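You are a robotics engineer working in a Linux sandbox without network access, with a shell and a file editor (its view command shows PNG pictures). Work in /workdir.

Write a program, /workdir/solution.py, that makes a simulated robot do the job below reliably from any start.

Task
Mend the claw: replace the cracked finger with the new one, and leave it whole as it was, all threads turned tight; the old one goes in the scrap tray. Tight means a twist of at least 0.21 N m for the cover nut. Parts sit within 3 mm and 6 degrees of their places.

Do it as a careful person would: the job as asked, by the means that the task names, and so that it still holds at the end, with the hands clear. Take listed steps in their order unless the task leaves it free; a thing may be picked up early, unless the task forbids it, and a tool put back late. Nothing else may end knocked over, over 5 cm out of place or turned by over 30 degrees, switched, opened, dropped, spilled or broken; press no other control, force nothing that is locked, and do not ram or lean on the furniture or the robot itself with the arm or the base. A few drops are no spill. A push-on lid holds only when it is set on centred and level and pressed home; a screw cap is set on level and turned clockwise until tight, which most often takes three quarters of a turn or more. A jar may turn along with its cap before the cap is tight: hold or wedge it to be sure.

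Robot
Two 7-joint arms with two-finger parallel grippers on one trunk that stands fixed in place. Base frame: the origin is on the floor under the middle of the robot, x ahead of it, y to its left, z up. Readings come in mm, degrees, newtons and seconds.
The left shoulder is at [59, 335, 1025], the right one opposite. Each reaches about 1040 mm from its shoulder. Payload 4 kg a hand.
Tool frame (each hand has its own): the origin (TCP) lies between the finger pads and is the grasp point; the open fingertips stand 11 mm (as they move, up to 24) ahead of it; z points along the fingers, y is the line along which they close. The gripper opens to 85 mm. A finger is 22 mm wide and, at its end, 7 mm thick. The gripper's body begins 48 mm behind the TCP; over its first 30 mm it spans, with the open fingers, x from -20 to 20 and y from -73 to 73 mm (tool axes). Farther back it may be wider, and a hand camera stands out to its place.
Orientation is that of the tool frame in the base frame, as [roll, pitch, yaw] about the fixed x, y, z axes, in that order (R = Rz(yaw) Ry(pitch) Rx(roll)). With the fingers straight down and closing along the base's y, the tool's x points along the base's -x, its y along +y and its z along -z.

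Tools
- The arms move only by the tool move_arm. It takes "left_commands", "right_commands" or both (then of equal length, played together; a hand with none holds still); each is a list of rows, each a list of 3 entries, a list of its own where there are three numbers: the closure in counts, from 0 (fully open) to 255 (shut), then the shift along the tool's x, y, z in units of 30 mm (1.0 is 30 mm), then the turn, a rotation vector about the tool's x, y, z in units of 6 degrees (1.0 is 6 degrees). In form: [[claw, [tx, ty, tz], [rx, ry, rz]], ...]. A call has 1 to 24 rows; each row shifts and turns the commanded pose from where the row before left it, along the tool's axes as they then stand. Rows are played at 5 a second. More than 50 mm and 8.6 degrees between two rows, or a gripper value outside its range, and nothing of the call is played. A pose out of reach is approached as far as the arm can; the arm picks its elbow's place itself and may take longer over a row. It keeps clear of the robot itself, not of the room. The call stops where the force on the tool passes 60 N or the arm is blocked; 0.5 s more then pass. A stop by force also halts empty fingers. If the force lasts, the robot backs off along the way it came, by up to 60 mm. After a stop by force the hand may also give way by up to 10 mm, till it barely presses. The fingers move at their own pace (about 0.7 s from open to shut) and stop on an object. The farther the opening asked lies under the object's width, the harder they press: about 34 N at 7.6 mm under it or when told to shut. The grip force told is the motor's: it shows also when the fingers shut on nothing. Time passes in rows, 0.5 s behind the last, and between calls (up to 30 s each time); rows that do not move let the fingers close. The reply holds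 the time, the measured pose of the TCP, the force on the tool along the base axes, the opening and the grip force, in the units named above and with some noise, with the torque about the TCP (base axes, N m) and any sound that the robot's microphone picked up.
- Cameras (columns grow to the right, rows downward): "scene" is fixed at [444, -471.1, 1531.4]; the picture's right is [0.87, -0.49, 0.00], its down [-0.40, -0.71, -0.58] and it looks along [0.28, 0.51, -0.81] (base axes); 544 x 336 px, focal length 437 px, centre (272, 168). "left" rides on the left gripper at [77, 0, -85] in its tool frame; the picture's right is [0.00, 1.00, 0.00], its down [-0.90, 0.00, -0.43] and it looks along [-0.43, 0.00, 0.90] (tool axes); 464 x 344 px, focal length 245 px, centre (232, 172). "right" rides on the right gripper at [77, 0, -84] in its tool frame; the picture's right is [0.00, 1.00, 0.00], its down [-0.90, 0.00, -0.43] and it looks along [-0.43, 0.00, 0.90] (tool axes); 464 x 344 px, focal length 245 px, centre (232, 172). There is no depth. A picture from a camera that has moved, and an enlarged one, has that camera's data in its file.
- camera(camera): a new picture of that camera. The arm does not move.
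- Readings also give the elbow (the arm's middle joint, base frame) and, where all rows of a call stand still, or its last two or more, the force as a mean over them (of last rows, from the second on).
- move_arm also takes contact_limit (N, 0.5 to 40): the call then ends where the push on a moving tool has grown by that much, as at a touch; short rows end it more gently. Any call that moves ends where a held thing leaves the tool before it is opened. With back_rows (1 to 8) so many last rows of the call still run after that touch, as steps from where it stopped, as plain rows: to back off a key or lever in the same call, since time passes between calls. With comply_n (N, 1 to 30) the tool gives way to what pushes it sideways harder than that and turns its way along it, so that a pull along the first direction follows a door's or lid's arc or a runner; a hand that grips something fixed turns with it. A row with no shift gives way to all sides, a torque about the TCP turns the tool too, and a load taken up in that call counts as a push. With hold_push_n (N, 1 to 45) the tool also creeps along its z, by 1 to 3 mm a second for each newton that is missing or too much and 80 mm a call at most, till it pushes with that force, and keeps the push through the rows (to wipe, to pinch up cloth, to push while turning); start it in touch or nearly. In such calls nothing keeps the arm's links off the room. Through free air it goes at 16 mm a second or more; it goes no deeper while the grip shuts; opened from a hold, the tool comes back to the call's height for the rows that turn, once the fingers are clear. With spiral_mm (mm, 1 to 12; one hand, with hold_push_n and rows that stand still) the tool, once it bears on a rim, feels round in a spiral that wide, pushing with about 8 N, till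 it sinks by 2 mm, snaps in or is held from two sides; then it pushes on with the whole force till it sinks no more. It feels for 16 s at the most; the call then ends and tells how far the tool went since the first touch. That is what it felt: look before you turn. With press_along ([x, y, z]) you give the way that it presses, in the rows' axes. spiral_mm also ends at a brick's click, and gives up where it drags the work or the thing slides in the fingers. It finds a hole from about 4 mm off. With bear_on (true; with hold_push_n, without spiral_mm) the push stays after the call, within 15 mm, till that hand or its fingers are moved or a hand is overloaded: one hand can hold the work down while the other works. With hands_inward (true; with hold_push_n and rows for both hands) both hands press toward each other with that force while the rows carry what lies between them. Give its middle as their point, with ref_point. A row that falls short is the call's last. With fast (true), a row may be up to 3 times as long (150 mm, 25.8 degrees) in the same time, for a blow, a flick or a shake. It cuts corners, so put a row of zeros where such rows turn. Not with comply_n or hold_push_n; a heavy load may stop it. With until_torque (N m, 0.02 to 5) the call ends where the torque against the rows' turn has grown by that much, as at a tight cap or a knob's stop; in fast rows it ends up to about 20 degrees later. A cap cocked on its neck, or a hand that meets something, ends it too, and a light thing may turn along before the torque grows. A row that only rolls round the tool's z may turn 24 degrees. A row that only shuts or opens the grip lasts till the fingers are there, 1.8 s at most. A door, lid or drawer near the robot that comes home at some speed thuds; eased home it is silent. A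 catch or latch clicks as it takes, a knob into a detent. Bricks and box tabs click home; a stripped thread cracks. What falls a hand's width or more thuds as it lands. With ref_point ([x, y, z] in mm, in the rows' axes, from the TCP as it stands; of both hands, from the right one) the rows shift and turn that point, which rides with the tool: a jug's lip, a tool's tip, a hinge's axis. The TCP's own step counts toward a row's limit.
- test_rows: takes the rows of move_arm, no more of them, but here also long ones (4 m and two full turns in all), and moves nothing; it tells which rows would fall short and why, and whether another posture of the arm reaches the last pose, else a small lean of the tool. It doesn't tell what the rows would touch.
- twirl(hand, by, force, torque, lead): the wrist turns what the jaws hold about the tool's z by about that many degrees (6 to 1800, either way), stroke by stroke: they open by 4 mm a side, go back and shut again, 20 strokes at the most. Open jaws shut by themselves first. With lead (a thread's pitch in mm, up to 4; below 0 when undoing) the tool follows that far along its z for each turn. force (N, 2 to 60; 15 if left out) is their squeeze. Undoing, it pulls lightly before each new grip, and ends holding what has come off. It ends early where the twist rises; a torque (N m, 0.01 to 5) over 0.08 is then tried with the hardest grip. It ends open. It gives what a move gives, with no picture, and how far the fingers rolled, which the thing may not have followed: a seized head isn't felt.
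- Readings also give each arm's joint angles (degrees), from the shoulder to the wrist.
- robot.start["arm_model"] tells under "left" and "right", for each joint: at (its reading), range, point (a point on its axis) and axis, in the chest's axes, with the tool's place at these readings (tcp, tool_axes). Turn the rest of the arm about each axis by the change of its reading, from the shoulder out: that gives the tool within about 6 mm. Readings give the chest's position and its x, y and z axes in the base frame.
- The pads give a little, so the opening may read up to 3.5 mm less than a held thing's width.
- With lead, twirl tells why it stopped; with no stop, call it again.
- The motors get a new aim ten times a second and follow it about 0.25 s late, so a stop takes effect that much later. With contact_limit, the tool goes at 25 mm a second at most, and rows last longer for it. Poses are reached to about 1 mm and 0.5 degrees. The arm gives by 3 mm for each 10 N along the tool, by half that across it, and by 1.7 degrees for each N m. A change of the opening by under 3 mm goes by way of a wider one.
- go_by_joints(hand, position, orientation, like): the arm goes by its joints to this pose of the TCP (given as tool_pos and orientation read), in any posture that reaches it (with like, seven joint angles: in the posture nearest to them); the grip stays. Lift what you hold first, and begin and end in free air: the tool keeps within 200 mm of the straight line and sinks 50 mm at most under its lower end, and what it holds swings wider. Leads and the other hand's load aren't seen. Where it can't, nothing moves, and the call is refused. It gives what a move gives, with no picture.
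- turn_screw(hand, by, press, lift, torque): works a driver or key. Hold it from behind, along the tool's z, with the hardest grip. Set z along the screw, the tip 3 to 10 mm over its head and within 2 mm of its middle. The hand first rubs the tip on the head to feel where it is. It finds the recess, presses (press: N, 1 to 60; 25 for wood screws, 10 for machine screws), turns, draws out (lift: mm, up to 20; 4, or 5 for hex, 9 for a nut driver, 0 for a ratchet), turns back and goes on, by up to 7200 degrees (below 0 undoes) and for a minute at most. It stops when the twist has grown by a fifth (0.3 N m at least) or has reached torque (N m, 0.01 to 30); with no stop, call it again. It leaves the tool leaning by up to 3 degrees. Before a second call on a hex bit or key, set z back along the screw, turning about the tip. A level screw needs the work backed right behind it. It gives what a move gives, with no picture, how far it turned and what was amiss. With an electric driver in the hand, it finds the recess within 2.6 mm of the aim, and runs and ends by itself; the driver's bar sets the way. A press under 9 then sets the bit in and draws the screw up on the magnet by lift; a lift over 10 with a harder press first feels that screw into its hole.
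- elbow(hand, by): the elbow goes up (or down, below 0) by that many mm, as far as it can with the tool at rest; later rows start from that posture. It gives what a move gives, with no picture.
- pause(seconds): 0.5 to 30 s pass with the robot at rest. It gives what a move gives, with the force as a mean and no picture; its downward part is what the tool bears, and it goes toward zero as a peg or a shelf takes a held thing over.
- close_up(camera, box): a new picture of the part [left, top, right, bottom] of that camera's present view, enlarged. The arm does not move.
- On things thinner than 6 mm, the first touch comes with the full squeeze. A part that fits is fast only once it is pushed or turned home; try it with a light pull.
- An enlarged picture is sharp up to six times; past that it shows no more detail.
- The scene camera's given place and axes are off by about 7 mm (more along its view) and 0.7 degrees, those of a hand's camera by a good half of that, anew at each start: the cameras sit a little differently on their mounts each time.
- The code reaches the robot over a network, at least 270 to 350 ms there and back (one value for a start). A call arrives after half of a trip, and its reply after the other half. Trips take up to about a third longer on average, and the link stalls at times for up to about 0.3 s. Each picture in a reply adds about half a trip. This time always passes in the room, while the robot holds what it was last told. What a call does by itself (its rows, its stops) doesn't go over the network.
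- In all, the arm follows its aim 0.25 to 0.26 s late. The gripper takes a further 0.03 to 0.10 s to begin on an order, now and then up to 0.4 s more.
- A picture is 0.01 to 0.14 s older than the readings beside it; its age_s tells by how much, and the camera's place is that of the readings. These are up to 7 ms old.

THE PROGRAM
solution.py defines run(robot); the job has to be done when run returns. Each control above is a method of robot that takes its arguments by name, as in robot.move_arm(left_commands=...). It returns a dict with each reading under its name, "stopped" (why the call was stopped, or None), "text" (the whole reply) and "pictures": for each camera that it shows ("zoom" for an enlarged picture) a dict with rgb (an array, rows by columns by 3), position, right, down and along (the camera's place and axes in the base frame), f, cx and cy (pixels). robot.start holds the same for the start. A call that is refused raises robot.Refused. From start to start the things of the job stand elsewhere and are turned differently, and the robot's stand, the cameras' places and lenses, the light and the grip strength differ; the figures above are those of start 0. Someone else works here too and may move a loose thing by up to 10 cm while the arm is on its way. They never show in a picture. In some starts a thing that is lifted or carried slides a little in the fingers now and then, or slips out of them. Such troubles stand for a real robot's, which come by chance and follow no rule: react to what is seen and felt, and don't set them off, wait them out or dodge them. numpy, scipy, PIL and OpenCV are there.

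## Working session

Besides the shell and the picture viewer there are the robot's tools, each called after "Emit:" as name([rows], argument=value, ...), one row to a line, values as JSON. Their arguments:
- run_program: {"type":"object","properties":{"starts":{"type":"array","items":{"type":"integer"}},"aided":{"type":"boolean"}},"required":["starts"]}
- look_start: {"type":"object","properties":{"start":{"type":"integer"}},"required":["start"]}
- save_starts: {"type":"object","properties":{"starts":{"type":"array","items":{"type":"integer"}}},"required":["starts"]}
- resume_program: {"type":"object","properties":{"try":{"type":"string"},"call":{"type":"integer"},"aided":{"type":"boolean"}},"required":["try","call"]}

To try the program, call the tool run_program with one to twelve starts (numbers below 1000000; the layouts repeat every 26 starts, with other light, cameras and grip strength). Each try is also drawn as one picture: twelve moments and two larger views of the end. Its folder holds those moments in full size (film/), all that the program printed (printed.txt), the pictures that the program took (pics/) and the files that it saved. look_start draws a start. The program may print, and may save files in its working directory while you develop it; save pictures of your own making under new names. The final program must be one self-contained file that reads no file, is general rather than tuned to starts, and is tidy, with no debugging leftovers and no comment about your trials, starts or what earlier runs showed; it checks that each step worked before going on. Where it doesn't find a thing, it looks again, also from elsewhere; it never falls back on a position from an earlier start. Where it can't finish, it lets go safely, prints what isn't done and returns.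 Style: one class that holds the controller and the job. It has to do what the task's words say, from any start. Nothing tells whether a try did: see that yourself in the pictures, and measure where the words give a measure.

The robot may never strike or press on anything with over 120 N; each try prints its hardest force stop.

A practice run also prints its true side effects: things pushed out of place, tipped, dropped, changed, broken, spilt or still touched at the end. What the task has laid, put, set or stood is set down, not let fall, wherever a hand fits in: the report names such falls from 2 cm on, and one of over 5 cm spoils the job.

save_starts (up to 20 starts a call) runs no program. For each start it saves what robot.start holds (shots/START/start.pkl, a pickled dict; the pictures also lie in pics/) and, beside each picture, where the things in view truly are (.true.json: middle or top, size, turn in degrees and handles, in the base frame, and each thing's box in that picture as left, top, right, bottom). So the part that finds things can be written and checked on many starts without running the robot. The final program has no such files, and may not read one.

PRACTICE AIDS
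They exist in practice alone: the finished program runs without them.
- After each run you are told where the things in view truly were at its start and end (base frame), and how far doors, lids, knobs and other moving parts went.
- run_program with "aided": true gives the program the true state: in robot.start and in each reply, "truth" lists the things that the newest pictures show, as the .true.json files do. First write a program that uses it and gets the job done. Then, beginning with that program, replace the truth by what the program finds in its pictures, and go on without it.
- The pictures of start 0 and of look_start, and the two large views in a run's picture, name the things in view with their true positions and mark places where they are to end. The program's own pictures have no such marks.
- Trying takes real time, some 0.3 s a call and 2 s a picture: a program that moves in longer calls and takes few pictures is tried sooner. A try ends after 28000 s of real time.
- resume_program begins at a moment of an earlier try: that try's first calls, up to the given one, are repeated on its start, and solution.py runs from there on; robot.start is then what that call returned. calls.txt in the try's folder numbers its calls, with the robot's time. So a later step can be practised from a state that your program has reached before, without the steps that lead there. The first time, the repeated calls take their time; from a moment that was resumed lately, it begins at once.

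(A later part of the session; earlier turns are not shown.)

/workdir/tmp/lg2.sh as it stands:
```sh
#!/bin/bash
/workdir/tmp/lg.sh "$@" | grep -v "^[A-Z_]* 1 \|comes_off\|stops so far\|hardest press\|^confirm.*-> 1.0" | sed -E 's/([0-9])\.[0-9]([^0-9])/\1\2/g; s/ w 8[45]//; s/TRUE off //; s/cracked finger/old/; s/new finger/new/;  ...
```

Emit:
run_program(starts=[27,29,30,32,35,36,38,39,47,49,50,51], aided=true)

```text
start 27: the program ran to its end; ended at 812 s after 370 calls; force stops 0; side effects: none; picture: runs/024_start27/film.png
truly, at the start (base frame, mm): blue finger middle [587.0, 364.0, 772.0], turned -45.0 degrees; new finger middle [465.0, 427.0, 748.0], turned -53.0 degrees; claw cover middle [614.0, 416.0, 807.0], turned -45.0 degrees; cover nut middle [584.0, 465.0, 809.0], turned -45.0 degrees; cover nut middle [663.0, 386.0, 809.0], turned -45.0 degrees; cracked finger middle [563.0, 390.0, 772.0], turned -45.0 degrees; scrap top [783.0, 274.0, 744.0], turned -45.0 degrees; leaflet middle [674.0, 608.0, 873.0], turned -42.0 degrees; door lever middle [12.0, 609.0, 1021.0], turned to -0.0 degrees (shut 0.0, open 40.0)
truly, at the end (base frame, mm): pinion middle [616.0, 446.0, 772.0], turned -30.0 degrees; blue finger middle [587.0, 364.0, 772.0], turned -45.0 degrees; new finger middle [564.0, 390.0, 772.0], turned -44.0 degrees; claw cover middle [614.0, 417.0, 807.0], turned -45.0 degrees; cover nut middle [584.0, 465.0, 809.0], turned -21.0 degrees; cover nut middle [663.0, 386.0, 809.0], turned -47.0 degrees; cracked finger middle [772.0, 286.0, 752.0], turned -48.0 degrees; scrap top [783.0, 274.0, 744.0], turned -45.0 degrees; door lever middle [12.0, 609.0, 1021.0], turned to -0.0 degrees (shut 0.0, open 40.0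); leaflet middle [674.0, 608.0, 873.0], turned -42.0 degrees
truly, parts that move: door lever turns from 0 (shut) to 40 (open) degrees: -0 at the start, -0 to -0 on the way, -0 at the end

start 29: the program ran to its end; ended at 994 s after 416 calls; force stops 0; side effects: none; picture: runs/024_start29/film.png
truly, at the start (base frame, mm): blue finger middle [622.0, -58.0, 772.0], turned -90.0 degrees; new finger middle [646.0, 91.0, 748.0], turned -47.0 degrees; brass collar middle [666.0, -20.0, 788.0], turned -90.0 degrees; brass collar middle [666.0, -60.0, 788.0], turned -90.0 degrees; claw cover middle [679.0, -40.0, 807.0], turned -90.0 degrees; cover nut middle [692.0, 16.0, 809.0], turned -90.0 degrees; cover nut middle [692.0, -96.0, 809.0], turned -90.0 degrees; cracked finger middle [624.0, -23.0, 772.0], turned -90.0 degrees; scrap top [698.0, -260.0, 744.0], turned -90.0 degrees; scrap tray middle [698.0, -260.0, 752.0], turned -90.0 degrees; purple t-shirt middle [662.0, -504.0, 764.0], its own corners (two of the hem, then the upper outer ends) [[594.0, -515.0, 741.0], [619.0, -512.0, 742.0], [695.0, -549.0, 741.0], [587.0, -395.0, 741.0]], the middle of its top edge [708.0, -454.0, 742.0], 20% lying open
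truly, at the end (base frame, mm): pinion middle [701.0, -20.0, 772.0], turned -76.0 degrees; blue finger middle [622.0, -58.0, 772.0], turned -91.0 degrees; new finger middle [624.0, -23.0, 772.0], turned -90.0 degrees; brass collar middle [665.0, -20.0, 788.0], turned -166.0 degrees; brass collar middle [666.0, -60.0, 788.0], turned -90.0 degrees; claw cover middle [679.0, -40.0, 807.0], turned -90.0 degrees; cover nut middle [692.0, 16.0, 809.0], turned -76.0 degrees; cover nut middle [692.0, -96.0, 809.0], turned -103.0 degrees; cracked finger middle [701.0, -259.0, 752.0], turned -92.0 degrees; scrap top [698.0, -260.0, 744.0], turned -90.0 degrees; scrap tray middle [698.0, -260.0, 752.0], turned -90.0 degrees; purple t-shirt middle [662.0, -504.0, 764.0], its own corners (two of the hem, then the upper outer ends) [[594.0, -515.0, 741.0], [619.0, -512.0, 742.0], [695.0, -549.0, 741.0], [587.0, -395.0, 741.0]], the middle of its top edge [708.0, -454.0, 742.0], 20% lying open; door middle [100.0, 522.0, 999.0], turned to 0.0 degrees (shut 0.0, open 100.0)
truly, parts that move: door turns from 0 (shut) to 100 (open) degrees: 0 at the start, 0 to 0 on the way, 0 at the end

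start 30: the program ran to its end; ended at 908 s after 390 calls; force stops 0; side effects: none; picture: runs/024_start30/film.png
truly, at the start (base frame, mm): blue finger middle [551.0, 400.0, 772.0], turned -45.0 degrees; new finger middle [495.0, 669.0, 748.0], turned 154.0 degrees; brass collar middle [584.0, 429.0, 788.0], turned -45.0 degrees; claw cover middle [579.0, 452.0, 807.0], turned -45.0 degrees; cover nut middle [549.0, 501.0, 809.0], turned -45.0 degrees; cover nut middle [628.0, 422.0, 809.0], turned -45.0 degrees; cracked finger middle [528.0, 425.0, 772.0], turned -45.0 degrees; scrap top [697.0, 378.0, 744.0], turned 136.0 degrees
truly, at the end (base frame, mm): pinion middle [581.0, 482.0, 772.0], turned -30.0 degrees; blue finger middle [551.0, 399.0, 772.0], turned -45.0 degrees; new finger middle [527.0, 425.0, 772.0], turned -45.0 degrees; brass collar middle [556.0, 456.0, 788.0], turned -154.0 degrees; brass collar middle [584.0, 429.0, 788.0], turned -45.0 degrees; claw cover middle [579.0, 452.0, 807.0], turned -45.0 degrees; cover nut middle [549.0, 501.0, 809.0], turned -39.0 degrees; cover nut middle [628.0, 422.0, 809.0], turned -31.0 degrees; cracked finger middle [698.0, 380.0, 752.0], turned -47.0 degrees; scrap top [697.0, 378.0, 744.0], turned 136.0 degrees; scrap tray middle [697.0, 378.0, 752.0], turned 136.0 degrees
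truly, parts that move: door lever turns from 0 (shut) to 40 (open) degrees: -0 at the start, -0 to -0 on the way, -0 at the end

start 32: the program ran to its end; ended at 923 s after 401 calls; force stops 0; side effects: none; picture: runs/024_start32/film.png
truly, at the start (base frame, mm): blue finger middle [622.0, -58.0, 772.0], turned -90.0 degrees; new finger middle [734.0, 123.0, 748.0], turned -154.0 degrees; brass collar middle [666.0, -20.0, 788.0], turned -90.0 degrees; claw cover middle [679.0, -40.0, 807.0], turned -90.0 degrees; cover nut middle [692.0, 16.0, 809.0], turned -90.0 degrees; cover nut middle [692.0, -96.0, 809.0], turned -90.0 degrees; cracked finger middle [624.0, -23.0, 772.0], turned -90.0 degrees; scrap top [698.0, -260.0, 744.0], turned -90.0 degrees; scrap tray middle [698.0, -260.0, 752.0], turned -90.0 degrees; purple t-shirt middle [662.0, -504.0, 764.0], its own corners (two of the hem, then the upper outer ends) [[594.0, -515.0, 741.0], [619.0, -512.0, 742.0], [695.0, -549.0, 741.0], [587.0, -395.0, 741.0]], the middle of its top edge [708.0, -454.0, 742.0], 20% lying open
truly, at the end (base frame, mm): pinion middle [701.0, -20.0, 772.0], turned -75.0 degrees; blue finger middle [622.0, -58.0, 772.0], turned -90.0 degrees; new finger middle [624.0, -23.0, 772.0], turned -89.0 degrees; brass collar middle [666.0, -20.0, 788.0], turned 118.0 degrees; brass collar middle [666.0, -60.0, 788.0], turned -90.0 degrees; claw cover middle [679.0, -41.0, 807.0], turned -90.0 degrees; cover nut middle [692.0, 16.0, 809.0], turned -69.0 degrees; cover nut middle [692.0, -96.0, 809.0], turned 124.0 degrees; cracked finger middle [699.0, -260.0, 752.0], turned -94.0 degrees; scrap top [698.0, -260.0, 744.0], turned -90.0 degrees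; scrap tray middle [698.0, -260.0, 752.0], turned -90.0 degrees; door middle [100.0, 522.0, 999.0], turned to 0.0 degrees (shut 0.0, open 100.0)
truly, parts that move: door turns from 0 (shut) to 100 (open) degrees: 0 at the start, 0 to 0 on the way, 0 at the end

start 35: the program ran to its end; ended at 1107 s after 449 calls; force stops 0; side effects: none; picture: runs/024_start35/film.png
truly, at the start (base frame, mm): blue finger middle [622.0, -8.0, 772.0], turned -90.0 degrees; new finger middle [634.0, 337.0, 748.0], turned 1.0 degrees; brass collar middle [666.0, 30.0, 788.0], turned -90.0 degrees; brass collar middle [666.0, -10.0, 788.0], turned -90.0 degrees; claw cover middle [679.0, 10.0, 807.0], turned -90.0 degrees; cover nut middle [692.0, 66.0, 809.0], turned -90.0 degrees; cover nut middle [692.0, -46.0, 809.0], turned -90.0 degrees; cracked finger middle [624.0, 27.0, 772.0], turned -90.0 degrees; scrap top [698.0, -210.0, 744.0], turned -90.0 degrees; door lever middle [389.0, 572.0, 1021.0], turned to -0.0 degrees (shut 0.0, open 40.0)
truly, at the end (base frame, mm): blue finger middle [622.0, -8.0, 772.0], turned -90.0 degrees; new finger middle [624.0, 28.0, 772.0], turned -90.0 degrees; brass collar middle [666.0, -10.0, 788.0], turned -90.0 degrees; claw cover middle [679.0, 10.0, 807.0], turned -90.0 degrees; cover nut middle [692.0, 66.0, 809.0], turned -71.0 degrees; cover nut middle [692.0, -46.0, 809.0], turned 100.0 degrees; cracked finger middle [699.0, -210.0, 752.0], turned -93.0 degrees; scrap top [698.0, -210.0, 744.0], turned -90.0 degrees; door lever middle [389.0, 572.0, 1021.0], turned to -0.0 degrees (shut 0.0, open 40.0); scrap tray middle [698.0, -210.0, 752.0], turned -90.0 degrees
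truly, parts that move: door lever turns from 0 (shut) to 40 (open) degrees: -0 at the start, -0 to -0 on the way, -0 at the end

start 36: the program ran to its end; ended at 815 s after 368 calls; force stops 0; side effects: none; picture: runs/024_start36/film.png
truly, at the start (base frame, mm): pinion middle [616.0, 517.0, 772.0], turned -30.0 degrees; blue finger middle [587.0, 435.0, 772.0], turned -45.0 degrees; new finger middle [435.0, 620.0, 748.0], turned 91.0 degrees; brass collar middle [619.0, 464.0, 788.0], turned -45.0 degrees; claw cover middle [614.0, 487.0, 807.0], turned -45.0 degrees; cover nut middle [584.0, 536.0, 809.0], turned -45.0 degrees; cover nut middle [663.0, 457.0, 809.0], turned -45.0 degrees; cracked finger middle [563.0, 461.0, 772.0], turned -45.0 degrees; scrap top [783.0, 345.0, 744.0], turned -45.0 degrees
truly, at the end (base frame, mm): pinion middle [616.0, 517.0, 772.0], turned -30.0 degrees; blue finger middle [587.0, 435.0, 772.0], turned -45.0 degrees; new finger middle [563.0, 461.0, 772.0], turned -45.0 degrees; claw cover middle [615.0, 488.0, 807.0], turned -45.0 degrees; cover nut middle [584.0, 536.0, 809.0], turned -35.0 degrees; cover nut middle [663.0, 457.0, 809.0], turned -57.0 degrees; cracked finger middle [774.0, 356.0, 752.0], turned -48.0 degrees; scrap top [783.0, 345.0, 744.0], turned -45.0 degrees

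start 38: the program ran to its end; ended at 940 s after 404 calls; force stops 0; side effects: none; picture: runs/024_start38/film.png
truly, at the start (base frame, mm): blue finger middle [622.0, 42.0, 772.0], turned -90.0 degrees; new finger middle [721.0, 206.0, 748.0], turned 58.0 degrees; brass collar middle [666.0, 80.0, 788.0], turned -90.0 degrees; brass collar middle [666.0, 40.0, 788.0], turned -90.0 degrees; claw cover middle [679.0, 60.0, 807.0], turned -90.0 degrees; cover nut middle [692.0, 116.0, 809.0], turned -90.0 degrees; cover nut middle [692.0, 4.0, 809.0], turned -90.0 degrees; cracked finger middle [624.0, 77.0, 772.0], turned -90.0 degrees; scrap top [698.0, -160.0, 744.0], turned -90.0 degrees; scrap tray middle [698.0, -160.0, 752.0], turned -90.0 degrees; purple t-shirt middle [662.0, -404.0, 764.0], its own corners (two of the hem, then the upper outer ends) [[594.0, -415.0, 741.0], [619.0, -412.0, 742.0], [695.0, -449.0, 741.0], [587.0, -295.0, 741.0]], the middle of its top edge [708.0, -354.0, 742.0], 20% lying open
truly, at the end (base frame, mm): pinion middle [701.0, 80.0, 772.0], turned -75.0 degrees; blue finger middle [622.0, 42.0, 772.0], turned -90.0 degrees; new finger middle [624.0, 77.0, 772.0], turned -90.0 degrees; claw cover middle [680.0, 59.0, 807.0], turned -90.0 degrees; cover nut middle [692.0, 116.0, 809.0], turned -84.0 degrees; cover nut middle [692.0, 4.0, 809.0], turned -79.0 degrees; cracked finger middle [700.0, -159.0, 752.0], turned -93.0 degrees; scrap top [698.0, -160.0, 744.0], turned -90.0 degrees; purple t-shirt middle [662.0, -404.0, 764.0], its own corners (two of the hem, then the upper outer ends) [[594.0, -415.0, 741.0], [619.0, -412.0, 742.0], [695.0, -449.0, 741.0], [587.0, -295.0, 741.0]],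 the middle of its top edge [708.0, -354.0, 742.0], 20% lying open; scrap tray middle [698.0, -160.0, 752.0], turned -90.0 degrees

start 39: the program ran to its end; ended at 953 s after 426 calls; force stops 0; side effects: none; picture: runs/024_start39/film.png
truly, at the start (base frame, mm): blue finger middle [622.0, -58.0, 772.0], turned -90.0 degrees; new finger middle [675.0, 172.0, 748.0], turned 51.0 degrees; brass collar middle [666.0, -20.0, 788.0], turned -90.0 degrees; brass collar middle [666.0, -60.0, 788.0], turned -90.0 degrees; claw cover middle [679.0, -40.0, 807.0], turned -90.0 degrees; cover nut middle [692.0, 16.0, 809.0], turned -90.0 degrees; cover nut middle [692.0, -96.0, 809.0], turned -90.0 degrees; cracked finger middle [624.0, -23.0, 772.0], turned -90.0 degrees; scrap top [698.0, -260.0, 744.0], turned -90.0 degrees; scrap tray middle [698.0, -260.0, 752.0], turned -90.0 degrees; door lever middle [389.0, 522.0, 1021.0], turned to -0.0 degrees (shut 0.0, open 40.0); purple t-shirt middle [662.0, -503.0, 764.0], its own corners (two of the hem, then the upper outer ends) [[594.0, -514.0, 741.0], [619.0, -512.0, 742.0], [695.0, -549.0, 741.0], [587.0, -394.0, 741.0]], the middle of its top edge [708.0, -454.0, 742.0], 20% lying open
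truly, at the end (base frame, mm): pinion middle [701.0, -20.0, 772.0], turned -75.0 degrees; blue finger middle [622.0, -58.0, 772.0], turned -90.0 degrees; new finger middle [624.0, -22.0, 772.0], turned -90.0 degrees; claw cover middle [679.0, -40.0, 807.0], turned -90.0 degrees; cover nut middle [692.0, 16.0, 809.0], turned -80.0 degrees; cover nut middle [692.0, -96.0, 809.0], turned -119.0 degrees; cracked finger middle [700.0, -259.0, 752.0], turned -95.0 degrees; scrap top [698.0, -260.0, 744.0], turned -90.0 degrees; scrap tray middle [698.0, -260.0, 752.0], turned -90.0 degrees; door middle [100.0, 522.0, 999.0], turned to 0.0 degrees (shut 0.0, open 100.0)
truly, parts that move: door lever turns from 0 (shut) to 40 (open) degrees: -0 at the start, -0 to -0 on the way, -0 at the end; door turns from 0 (shut) to 100 (open) degrees: 0 at the start, 0 to 0 on the way, 0 at the end

start 47: the program ran to its end; ended at 953 s after 413 calls; force stops 0; side effects: none; picture: runs/024_start47/film.png
truly, at the start (base frame, mm): blue finger middle [622.0, -58.0, 772.0], turned -90.0 degrees; new finger middle [714.0, 173.0, 748.0], turned 12.0 degrees; brass collar middle [666.0, -60.0, 788.0], turned -90.0 degrees; claw cover middle [679.0, -40.0, 807.0], turned -90.0 degrees; cover nut middle [692.0, 16.0, 809.0], turned -90.0 degrees; cover nut middle [692.0, -96.0, 809.0], turned -90.0 degrees; cracked finger middle [624.0, -23.0, 772.0], turned -90.0 degrees; scrap top [672.0, -174.0, 744.0], turned -101.0 degrees; door lever middle [389.0, 522.0, 1021.0], turned to -0.0 degrees (shut 0.0, open 40.0); scrap tray middle [672.0, -174.0, 752.0], turned -101.0 degrees; door middle [100.0, 522.0, 999.0], turned to 0.0 degrees (shut 0.0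, open 100.0)
truly, at the end (base frame, mm): pinion middle [701.0, -20.0, 772.0], turned -75.0 degrees; blue finger middle [622.0, -58.0, 772.0], turned -90.0 degrees; new finger middle [624.0, -22.0, 772.0], turned -91.0 degrees; brass collar middle [666.0, -20.0, 788.0], turned -166.0 degrees; brass collar middle [666.0, -60.0, 788.0], turned -90.0 degrees; claw cover middle [679.0, -40.0, 807.0], turned -90.0 degrees; cover nut middle [692.0, 16.0, 809.0], turned -77.0 degrees; cover nut middle [692.0, -96.0, 809.0], turned -147.0 degrees; cracked finger middle [673.0, -174.0, 752.0], turned -104.0 degrees; scrap top [672.0, -174.0, 744.0], turned -101.0 degrees; door lever middle [389.0, 522.0, 1021.0], turned to -0.0 degrees (shut 0.0, open 40.0); door middle [100.0, 522.0, 999.0], turned to 0.0 degrees (shut 0.0, open 100.0); scrap tray middle [672.0, -174.0, 752.0], turned -101.0 degrees
truly, parts that move: door lever turns from 0 (shut) to 40 (open) degrees: -0 at the start, -0 to -0 on the way, -0 at the end; door turns from 0 (shut) to 100 (open) degrees: 0 at the start, 0 to 0 on the way, 0 at the end

start 49: the program ran to its end; ended at 860 s after 369 calls; force stops 0; side effects: none; picture: runs/024_start49/film.png
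truly, at the start (base frame, mm): blue finger middle [587.0, 364.0, 772.0], turned -45.0 degrees; new finger middle [567.0, 589.0, 748.0], turned 19.0 degrees; brass collar middle [591.0, 421.0, 788.0], turned -45.0 degrees; claw cover middle [614.0, 416.0, 807.0], turned -45.0 degrees; cover nut middle [584.0, 465.0, 809.0], turned -45.0 degrees; cover nut middle [663.0, 386.0, 809.0], turned -45.0 degrees; cracked finger middle [563.0, 390.0, 772.0], turned -45.0 degrees; scrap top [783.0, 274.0, 744.0], turned -45.0 degrees; door lever middle [12.0, 609.0, 1021.0], turned to -0.0 degrees (shut 0.0, open 40.0)
truly, at the end (base frame, mm): blue finger middle [587.0, 364.0, 772.0], turned -46.0 degrees; new finger middle [564.0, 389.0, 772.0], turned -43.0 degrees; claw cover middle [614.0, 416.0, 807.0], turned -45.0 degrees; cover nut middle [584.0, 465.0, 809.0], turned -21.0 degrees; cover nut middle [663.0, 386.0, 809.0], turned -41.0 degrees; cracked finger middle [771.0, 285.0, 752.0], turned -50.0 degrees; scrap top [783.0, 275.0, 744.0], turned -45.0 degrees; door lever middle [12.0, 609.0, 1021.0], turned to -0.0 degrees (shut 0.0, open 40.0)
truly, parts that move: door lever turns from 0 (shut) to 40 (open) degrees: -0 at the start, -0 to -0 on the way, -0 at the end

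start 50: the program ran to its end; ended at 989 s after 437 calls; force stops 0; side effects: none; picture: runs/024_start50/film.png
truly, at the start (base frame, mm): blue finger middle [622.0, -58.0, 772.0], turned -90.0 degrees; new finger middle [827.0, 242.0, 748.0], turned -133.0 degrees; brass collar middle [666.0, -60.0, 788.0], turned -90.0 degrees; claw cover middle [679.0, -40.0, 807.0], turned -90.0 degrees; cover nut middle [692.0, 16.0, 809.0], turned -90.0 degrees; cover nut middle [692.0, -96.0, 809.0], turned -90.0 degrees; cracked finger middle [624.0, -23.0, 772.0], turned -90.0 degrees; scrap top [698.0, -260.0, 744.0], turned -90.0 degrees; door lever middle [389.0, 522.0, 1021.0], turned to -0.0 degrees (shut 0.0, open 40.0)
truly, at the end (base frame, mm): blue finger middle [622.0, -58.0, 772.0], turned -90.0 degrees; new finger middle [624.0, -23.0, 772.0], turned -90.0 degrees; brass collar middle [666.0, -20.0, 788.0], turned -166.0 degrees; brass collar middle [666.0, -61.0, 788.0], turned -90.0 degrees; claw cover middle [679.0, -40.0, 807.0], turned -90.0 degrees; cover nut middle [692.0, 16.0, 809.0], turned -79.0 degrees; cover nut middle [692.0, -96.0, 809.0], turned -147.0 degrees; cracked finger middle [699.0, -259.0, 752.0], turned -95.0 degrees; scrap top [698.0, -260.0, 744.0], turned -90.0 degrees; door lever middle [389.0, 522.0, 1021.0], turned to -0.0 degrees (shut 0.0, open 40.0); door middle [100.0, 522.0, 999.0], turned to 0.0 degrees (shut 0.0, open 100.0); scrap tray middle [698.0, -260.0, 752.0], turned -90.0 degrees
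truly, parts that move: door lever turns from 0 (shut) to 40 (open) degrees: -0 at the start, -0 to -0 on the way, -0 at the end; door turns from 0 (shut) to 100 (open) degrees: 0 at the start, 0 to 0 on the way, 0 at the end

start 51: the program ran to its end; ended at 1039 s after 429 calls; force stops 0; side effects: none; picture: runs/024_start51/film.png
truly, at the start (base frame, mm): blue finger middle [622.0, 42.0, 772.0], turned -90.0 degrees; new finger middle [625.0, 356.0, 748.0], turned -15.0 degrees; brass collar middle [666.0, 80.0, 788.0], turned -90.0 degrees; brass collar middle [666.0, 40.0, 788.0], turned -90.0 degrees; claw cover middle [679.0, 60.0, 807.0], turned -90.0 degrees; cover nut middle [692.0, 116.0, 809.0], turned -90.0 degrees; cover nut middle [692.0, 4.0, 809.0], turned -90.0 degrees; cracked finger middle [624.0, 77.0, 772.0], turned -90.0 degrees; scrap top [698.0, -160.0, 744.0], turned -90.0 degrees; scrap tray middle [698.0, -160.0, 752.0], turned -90.0 degrees; purple t-shirt middle [662.0, -403.0, 764.0], its own corners (two of the hem, then the upper outer ends) [[594.0, -414.0, 741.0], [619.0, -412.0, 742.0], [695.0, -449.0, 741.0], [587.0, -294.0, 741.0]], the middle of its top edge [708.0, -354.0, 742.0], 20% lying open
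truly, at the end (base frame, mm): pinion middle [701.0, 80.0, 772.0], turned -75.0 degrees; blue finger middle [622.0, 42.0, 772.0], turned -90.0 degrees; new finger middle [624.0, 77.0, 772.0], turned -90.0 degrees; brass collar middle [666.0, 80.0, 788.0], turned 141.0 degrees; brass collar middle [666.0, 40.0, 788.0], turned -90.0 degrees; claw cover middle [679.0, 60.0, 807.0], turned -90.0 degrees; cover nut middle [692.0, 116.0, 809.0], turned -91.0 degrees; cover nut middle [692.0, 4.0, 809.0], turned -125.0 degrees; cracked finger middle [699.0, -160.0, 752.0], turned -93.0 degrees; scrap top [698.0, -160.0, 744.0], turned -90.0 degrees; purple t-shirt middle [662.0, -403.0, 764.0], its own corners (two of the hem, then the upper outer ends) [[594.0, -414.0, 741.0], [619.0, -412.0, 742.0], [695.0, -449.0, 741.0], [587.0, -294.0, 741.0]], the middle of its top edge [708.0, -354.0, 742.0], 20% lying open; scrap tray middle [698.0, -160.0, 752.0], turned -90.0 degrees
```

```bash
cd /workdir && ls runs | tail -20 && cat tmp/lg3.sh && for d in runs/024_*; do echo "== $d"; grep -n -i -E "setback|slip|twist|elbow|leant|mended|not done|Traceback" $d/printed.txt | cut -c1-200 | head -20; done
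```

```text
021_start5
021_start7
022_start19
022_start22
023_start19
023_start22
023_start24
023_start7
024_start27
024_start29
024_start30
024_start32
024_start35
024_start36
024_start38
024_start39
024_start47
024_start49
024_start50
024_start51
#!/bin/bash
/workdir/tmp/lg2.sh "$@" | grep -v "^choose_place.*t1[78]\|^choose_grip.*t180) 0\|^pick.*-> 1\|^set_down\|heard: thud\|^swing" | awk '/^examine.*-> 0/{n++; if(n>2) next} !/^examine.*-> 0|not found/{n=0} {print}' | sed -E 's/INJECTED //; s/Setback: the //; s/ t[0-9]+ -> / /; s/choose_//; s/examine/ex/; s/\. / /g' | uniq | cut -c1-120
== runs/024_start27
== runs/024_start29
== runs/024_start30
== runs/024_start32
== runs/024_start35
== runs/024_start36
== runs/024_start38
== runs/024_start39
== runs/024_start47
== runs/024_start49
== runs/024_start50
== runs/024_start51
```

```bash
cd /workdir && cat tmp/build.py && wc -l src/*.py && cat src/a_shapes.py
```

```text
import sys,pickle
s=''.join(open('/workdir/src/'+f).read() for f in('a_shapes.py','b_pictures.py','c_job.py'))
if sys.argv[1:]!=['final']:
    O=eval('dict(%s)'%','.join(sys.argv[1:]))
    if 'resume' in O:
        r,k=O['resume']; O['resume']=f'/workdir/runs/{r}/state{k}.pkl'; t=pickle.load(open(O['resume'],'rb'))['time']
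        print('resume at call',[l.split()[0] for l in open(f'/workdir/runs/{r}/calls.txt') if l[0].isdigit() and float(l.split()[1])<=t+.06][-1])
    if 'tumble' in O: O['tumble']={tuple(pickle.load(open(f'/workdir/shots/{k}/start.pkl','rb'))['left_tool_pos']):v for k,v in O['tumble'].items()}
    s+='\nOPT=%r\n'%O+open('/workdir/src/dev.py').read()
compile(s,'s','exec'); open('/workdir/solution.py','w').write(s)
  256 src/a_shapes.py
  379 src/b_pictures.py
  985 src/c_job.py
  118 src/dev.py
 1738 total
"""Mends the robot claw: swaps its cracked finger for the new one.

Lengths are in mm, angles in degrees, poses are 4 x 4 matrices. The claw's frame has its origin
on the table under the middle of the two finger axles; x points away from the fingertips and
the cracked finger is on the +y side. A part's own frame has its origin at its underside.
"""
from collections import namedtuple
from contextlib import contextmanager
from itertools import product
from types import SimpleNamespace

import cv2
import numpy as np
from numpy.linalg import inv, norm
from scipy import ndimage
from scipy.spatial import cKDTree
from scipy.spatial.transform import Rotation

RANDOM = np.random.default_rng(0)


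# ---------------------------------------------------------------- poses

def pose_of(x=0.0, y=0.0, z=0.0, rx=0.0, ry=0.0, rz=0.0):
    """The pose with this shift and rotation vector."""
    return poses_of(np.array([[x, y, z, rx, ry, rz]], float))[0]


def poses_of(steps):
    poses = np.tile(np.eye(4), (len(steps), 1, 1))
    poses[:, :3, :3] = Rotation.from_rotvec(steps[:, 3:], degrees=True).as_matrix()
    poses[:, :3, 3] = steps[:, :3]
    return poses


def step_of(pose):
    return np.r_[pose[:3, 3], Rotation.from_matrix(pose[:3, :3]).as_rotvec(degrees=True)]


def steps_along(poses):
    return np.array([step_of(inv(a) @ b) for a, b in zip(poses, poses[1:])])


def moved(pose, points):
    return np.asarray(points, float) @ pose[:3, :3].T + pose[:3, 3]


def raised(pose, by):
    return pose_of(z=by) @ pose


def at_height(pose, z):
    return raised(pose, z - pose[2, 3])


def turned(pose, rx=0.0, ry=0.0, rz=0.0, about=None):
    """The pose turned about the base axes through a point, by default its own origin."""
    pivot = pose_of(*(pose[:3, 3] if about is None else about))
    return pivot @ pose_of(rx=rx, ry=ry, rz=rz) @ inv(pivot) @ pose


def downward(x, y, z, yaw=0.0):
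    """A tool pose with the fingers straight down and the camera on the side given by yaw."""
    return pose_of(x, y, z, rz=yaw) @ np.diag([1.0, -1.0, -1.0, 1.0])


def wrap(angle, period=360.0):
    return (angle + period / 2) % period - period / 2


def bearing(vector):
    return float(np.degrees(np.arctan2(vector[1], vector[0])))


def heading(angle):
    return np.array([np.cos(np.radians(angle)), np.sin(np.radians(angle)), 0.0])


def yaw_of(tool):
    return bearing((tool[0, 0] - tool[1, 1], tool[1, 0] + tool[0, 1]))


def tilt_of(pose):
    """The angle between a pose's z and the vertical, whichever way up it is."""
    return float(np.degrees(np.arccos(min(1.0, abs(pose[2, 2])))))


def upright(pose):
    return pose_of(*pose[:3, 3], rz=bearing(pose[:3, 0]))


def unit(vectors):
    return vectors / np.maximum(norm(vectors, axis=-1, keepdims=True), 1e-9)


def lattice(ranges, pitch):
    axes = [np.linspace(a, b, int(np.ceil((b - a) / pitch)) + 1) for a, b in ranges]
    return np.stack(np.meshgrid(*axes, indexing="ij"), -1).reshape(-1, len(ranges))


# ---------------------------------------------------------------- shapes

CELL = 0.25


def disc(radius, x=0.0, y=0.0, corners=32):
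    angles = np.linspace(0, 2 * np.pi, corners, endpoint=False)
    return np.c_[x + radius * np.cos(angles), y + radius * np.sin(angles)]


def hull(*outlines):
    return cv2.convexHull(np.vstack(outlines).astype(np.float32))[:, 0].astype(float)


def box(x0, x1, y0, y1, radius=0.0):
    return hull(*[disc(radius, x, y, 16) for x in (x0 + radius, x1 - radius)
                  for y in (y0 + radius, y1 - radius)])


def teeth(root, tip, angles):
    flank = [(root - 1, 1.7), (tip - 3.2, 1.55), (tip, 0.35)]
    tooth = [(x, -y, 0) for x, y in flank] + [(x, y, 0) for x, y in flank[::-1]]
    return [moved(pose_of(rz=angle), tooth)[:, :2] for angle in angles]


def layer(low, high, outlines, holes=(), colour=""):
    """A slab between two heights: the union of the outlines, less the holes."""
    corner = np.vstack(outlines).min(0) - 1
    size = np.vstack(outlines).max(0) + 1 - corner
    filled = np.zeros(np.ceil(size[::-1] / CELL).astype(int) + 1, np.uint8)
    for loops, value in ((outlines, 1), (holes, 0)):
        for loop in loops:
            cv2.fillPoly(filled, [np.round((loop - corner) / CELL).astype(np.int32)], value)
    return SimpleNamespace(low=np.r_[corner, low], high=np.r_[corner + size, high],
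                           filled=filled, outlines=outlines, holes=holes, colour=colour)


def inside(slab, points):
    cells = np.round((points[..., :2] - slab.low[:2]) / CELL).astype(int)
    cells = np.clip(cells, 0, np.array(slab.filled.shape[::-1]) - 1)
    return slab.filled[cells[..., 1], cells[..., 0]] > 0


def bulk_of(slab):
    points = lattice(np.c_[slab.low, slab.high], 1.4)
    return points[inside(slab, points)]


def loop_edges(slab, loop, is_hole, spacing):
    """Samples on a loop's rims and upright edges: point, direction, the two faces' normals."""
    if (cv2.contourArea(loop.astype(np.float32), True) < 0) != is_hole:
        loop = loop[::-1]
    loop = np.c_[loop, np.zeros(len(loop))]
    sides = np.roll(loop, -1, 0) - loop
    ends = np.r_[0, np.cumsum(norm(sides, axis=1))]
    up, ways = np.array([0.0, 0.0, 1.0]), unit(sides)
    normals = np.cross(ways, up)
    for along in np.arange(spacing / 2, ends[-1], spacing):
        i = np.searchsorted(ends, along) - 1
        point = loop[i] + ways[i] * (along - ends[i])
        if not inside(slab, point + 0.6 * normals[i]):
            yield point + up * slab.high[2], ways[i], normals[i], up
            yield point + up * slab.low[2], ways[i], normals[i], -up
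    for i, point in enumerate(loop):
        if not is_hole and len(loop) > 8 and not inside(slab, point + 0.6 * normals[i]):
            for z in np.arange(slab.low[2] + spacing / 2, slab.high[2], spacing):
                yield point + up * z, up, normals[i], normals[i - 1]


def solid(*layers, spacing=2.0):
    """A body made of layers, with samples along all its edges and throughout its bulk.
    The first layer of each colour is a core, by which it is looked for."""
    edges = [("" if is_hole else slab.colour, edge) for slab in layers
             for loops, is_hole in ((slab.outlines, False), (slab.holes, True))
             for loop in loops for edge in loop_edges(slab, loop, is_hole, spacing)]
    samples = np.array([edge for _, edge in edges])
    beside = samples[:, 0] + 0.6 * samples[:, 2] - 0.1 * samples[:, 3]
    bare = ~np.any([inside(slab, beside) & (slab.low[2] < beside[:, 2]) & (beside[:, 2] < slab.high[2])
                    for slab in layers], 0)
    points, ways, first, second = samples[bare].transpose(1, 0, 2)
    middle = (points.min(0) + points.max(0)) / 2
    return SimpleNamespace(layers=layers, points=points, ways=ways, first=first, second=second,
                           sharp=(first * second).sum(1) < 0.5, middle=middle,
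                           colours=np.array([colour for colour, _ in edges])[bare],
                           cores={slab.colour or "grey": RANDOM.choice(bulk_of(slab), 40)
                                  for slab in layers[::-1]},
                           bulk=np.vstack([bulk_of(slab) for slab in layers]),
                           along=np.eye(3)[np.ptp(points, axis=0)[:2].argmax()],
                           arms=norm(np.cross((points - middle)[:, None], np.eye(3)), axis=2).max(0),
                           radius=norm(points - middle, axis=1).max())


def lowest(body, pose):
    return moved(pose, body.points)[:, 2].min()


def hidden(body, points, eye):
    """Which of the points the body hides from the eye, all in the body's frame."""
    rays = unit(eye - points)
    rays[np.abs(rays) < 1e-6] = 1e-6
    blocked = np.zeros(len(points), bool)
    for slab in body.layers:
        a, b = (slab.low - points) / rays, (slab.high - points) / rays
        enter, leave = np.maximum(np.minimum(a, b).max(1), 2.5), np.maximum(a, b).min(1)
        crossing = np.flatnonzero(enter < leave)
        depths = np.linspace(enter[crossing], leave[crossing], 12)[..., None]
        blocked[crossing] |= inside(slab, points[crossing] + depths * rays[crossing]).sum(0) > 1
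    return blocked


ARM = np.vstack([[(0.0, 5.9), (-50.6, 14.0), (-75.8, 6.85)], disc(5.85, -100, 1, 16)[4:13],
                 [(-74.2, -4.85), (-49.8, 2.0), (0.0, -5.9)]])
MIRROR = np.array([1, -1])
AXLES, STUDS, STOPS = ((0, 20), (0, -20)), ((26, 56), (26, -56)), ((-32.5, 41), (-32.5, -41))
PLATE_Z, COLLAR_Z, COVER_Z, NUT_Z, TOP_Z = 24.0, 40.0, 56.0, 61.0, 77.0
AXLE_TOP, STUD_TOP, THREAD_LENGTH, THREAD_PITCH = 59.7, 75.5, 7.7, 1.25
TRAY_FLOOR = 4.0


def finger_body(colour, tooth_angles, arm):
    return solid(layer(0, 16, [disc(16.7), arm], [disc(4.6)], colour),
                 layer(2, 14, teeth(16.7, 22.5, tooth_angles), colour=colour))


def nut_layers(x, y, z):
    return (layer(z + 6, z + 16, [disc(13.7, x, y)], [disc(4.2, x, y)], "black"),
            layer(z, z + 6, [disc(8, x, y)], [disc(4.2, x, y)], "black"))


def cover_layers(z):
    outline = hull(*[disc(12, *at) for at in AXLES + STUDS])
    return (layer(z, z + 5, [outline], [disc(4.8, *at) for at in AXLES + STUDS]),
            layer(z + 5, z + 20.5, [box(16.2, 27.8, -15.5, 15.5, 2)], colour="black"))


NUT = solid(*nut_layers(0, 0, 0), spacing=1.5)
COLLAR = solid(layer(0, 16, [disc(9)], [disc(5.0)], "brass"), spacing=1.2)
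COVER = solid(*cover_layers(0))
NEW_FINGER = finger_body("orange", np.arange(-135, 46, 22.5), ARM)
OLD_FINGER = finger_body("grey", np.arange(-135, 46, 22.5), ARM)
BLUE_FINGER = finger_body("blue", np.arange(33.75, 147, 22.5), ARM * MIRROR)
TRAY = solid(layer(0, 25, [box(-120, 120, -55, 55, 8)], [box(-116, 116, -51, 51, 5)], "red"), spacing=5)
PLATE = layer(PLATE_Z - 5, PLATE_Z, [box(-43, 57, -69, 69, 9.5)])
FRAME = solid(
    PLATE,
    layer(PLATE_Z, 34, [disc(2.5, *at) for at in STOPS]),
    layer(PLATE_Z, COLLAR_Z, [disc(17, 35, 20)]),
    layer(PLATE_Z, AXLE_TOP, [disc(4, *at) for at in AXLES]),
    layer(PLATE_Z, COVER_Z, [disc(7, *at) for at in STUDS]),
    layer(COVER_Z, STUD_TOP, [disc(4, *at) for at in STUDS]))
WHOLE_CLAW = solid(
    layer(PLATE_Z, COLLAR_Z, [ARM * MIRROR + AXLES[1]], colour="blue"),
    layer(PLATE_Z, COLLAR_Z, [ARM + AXLES[0]]),
    PLATE, *cover_layers(COVER_Z), *[nut_layers(*at, NUT_Z)[0] for at in STUDS])
```

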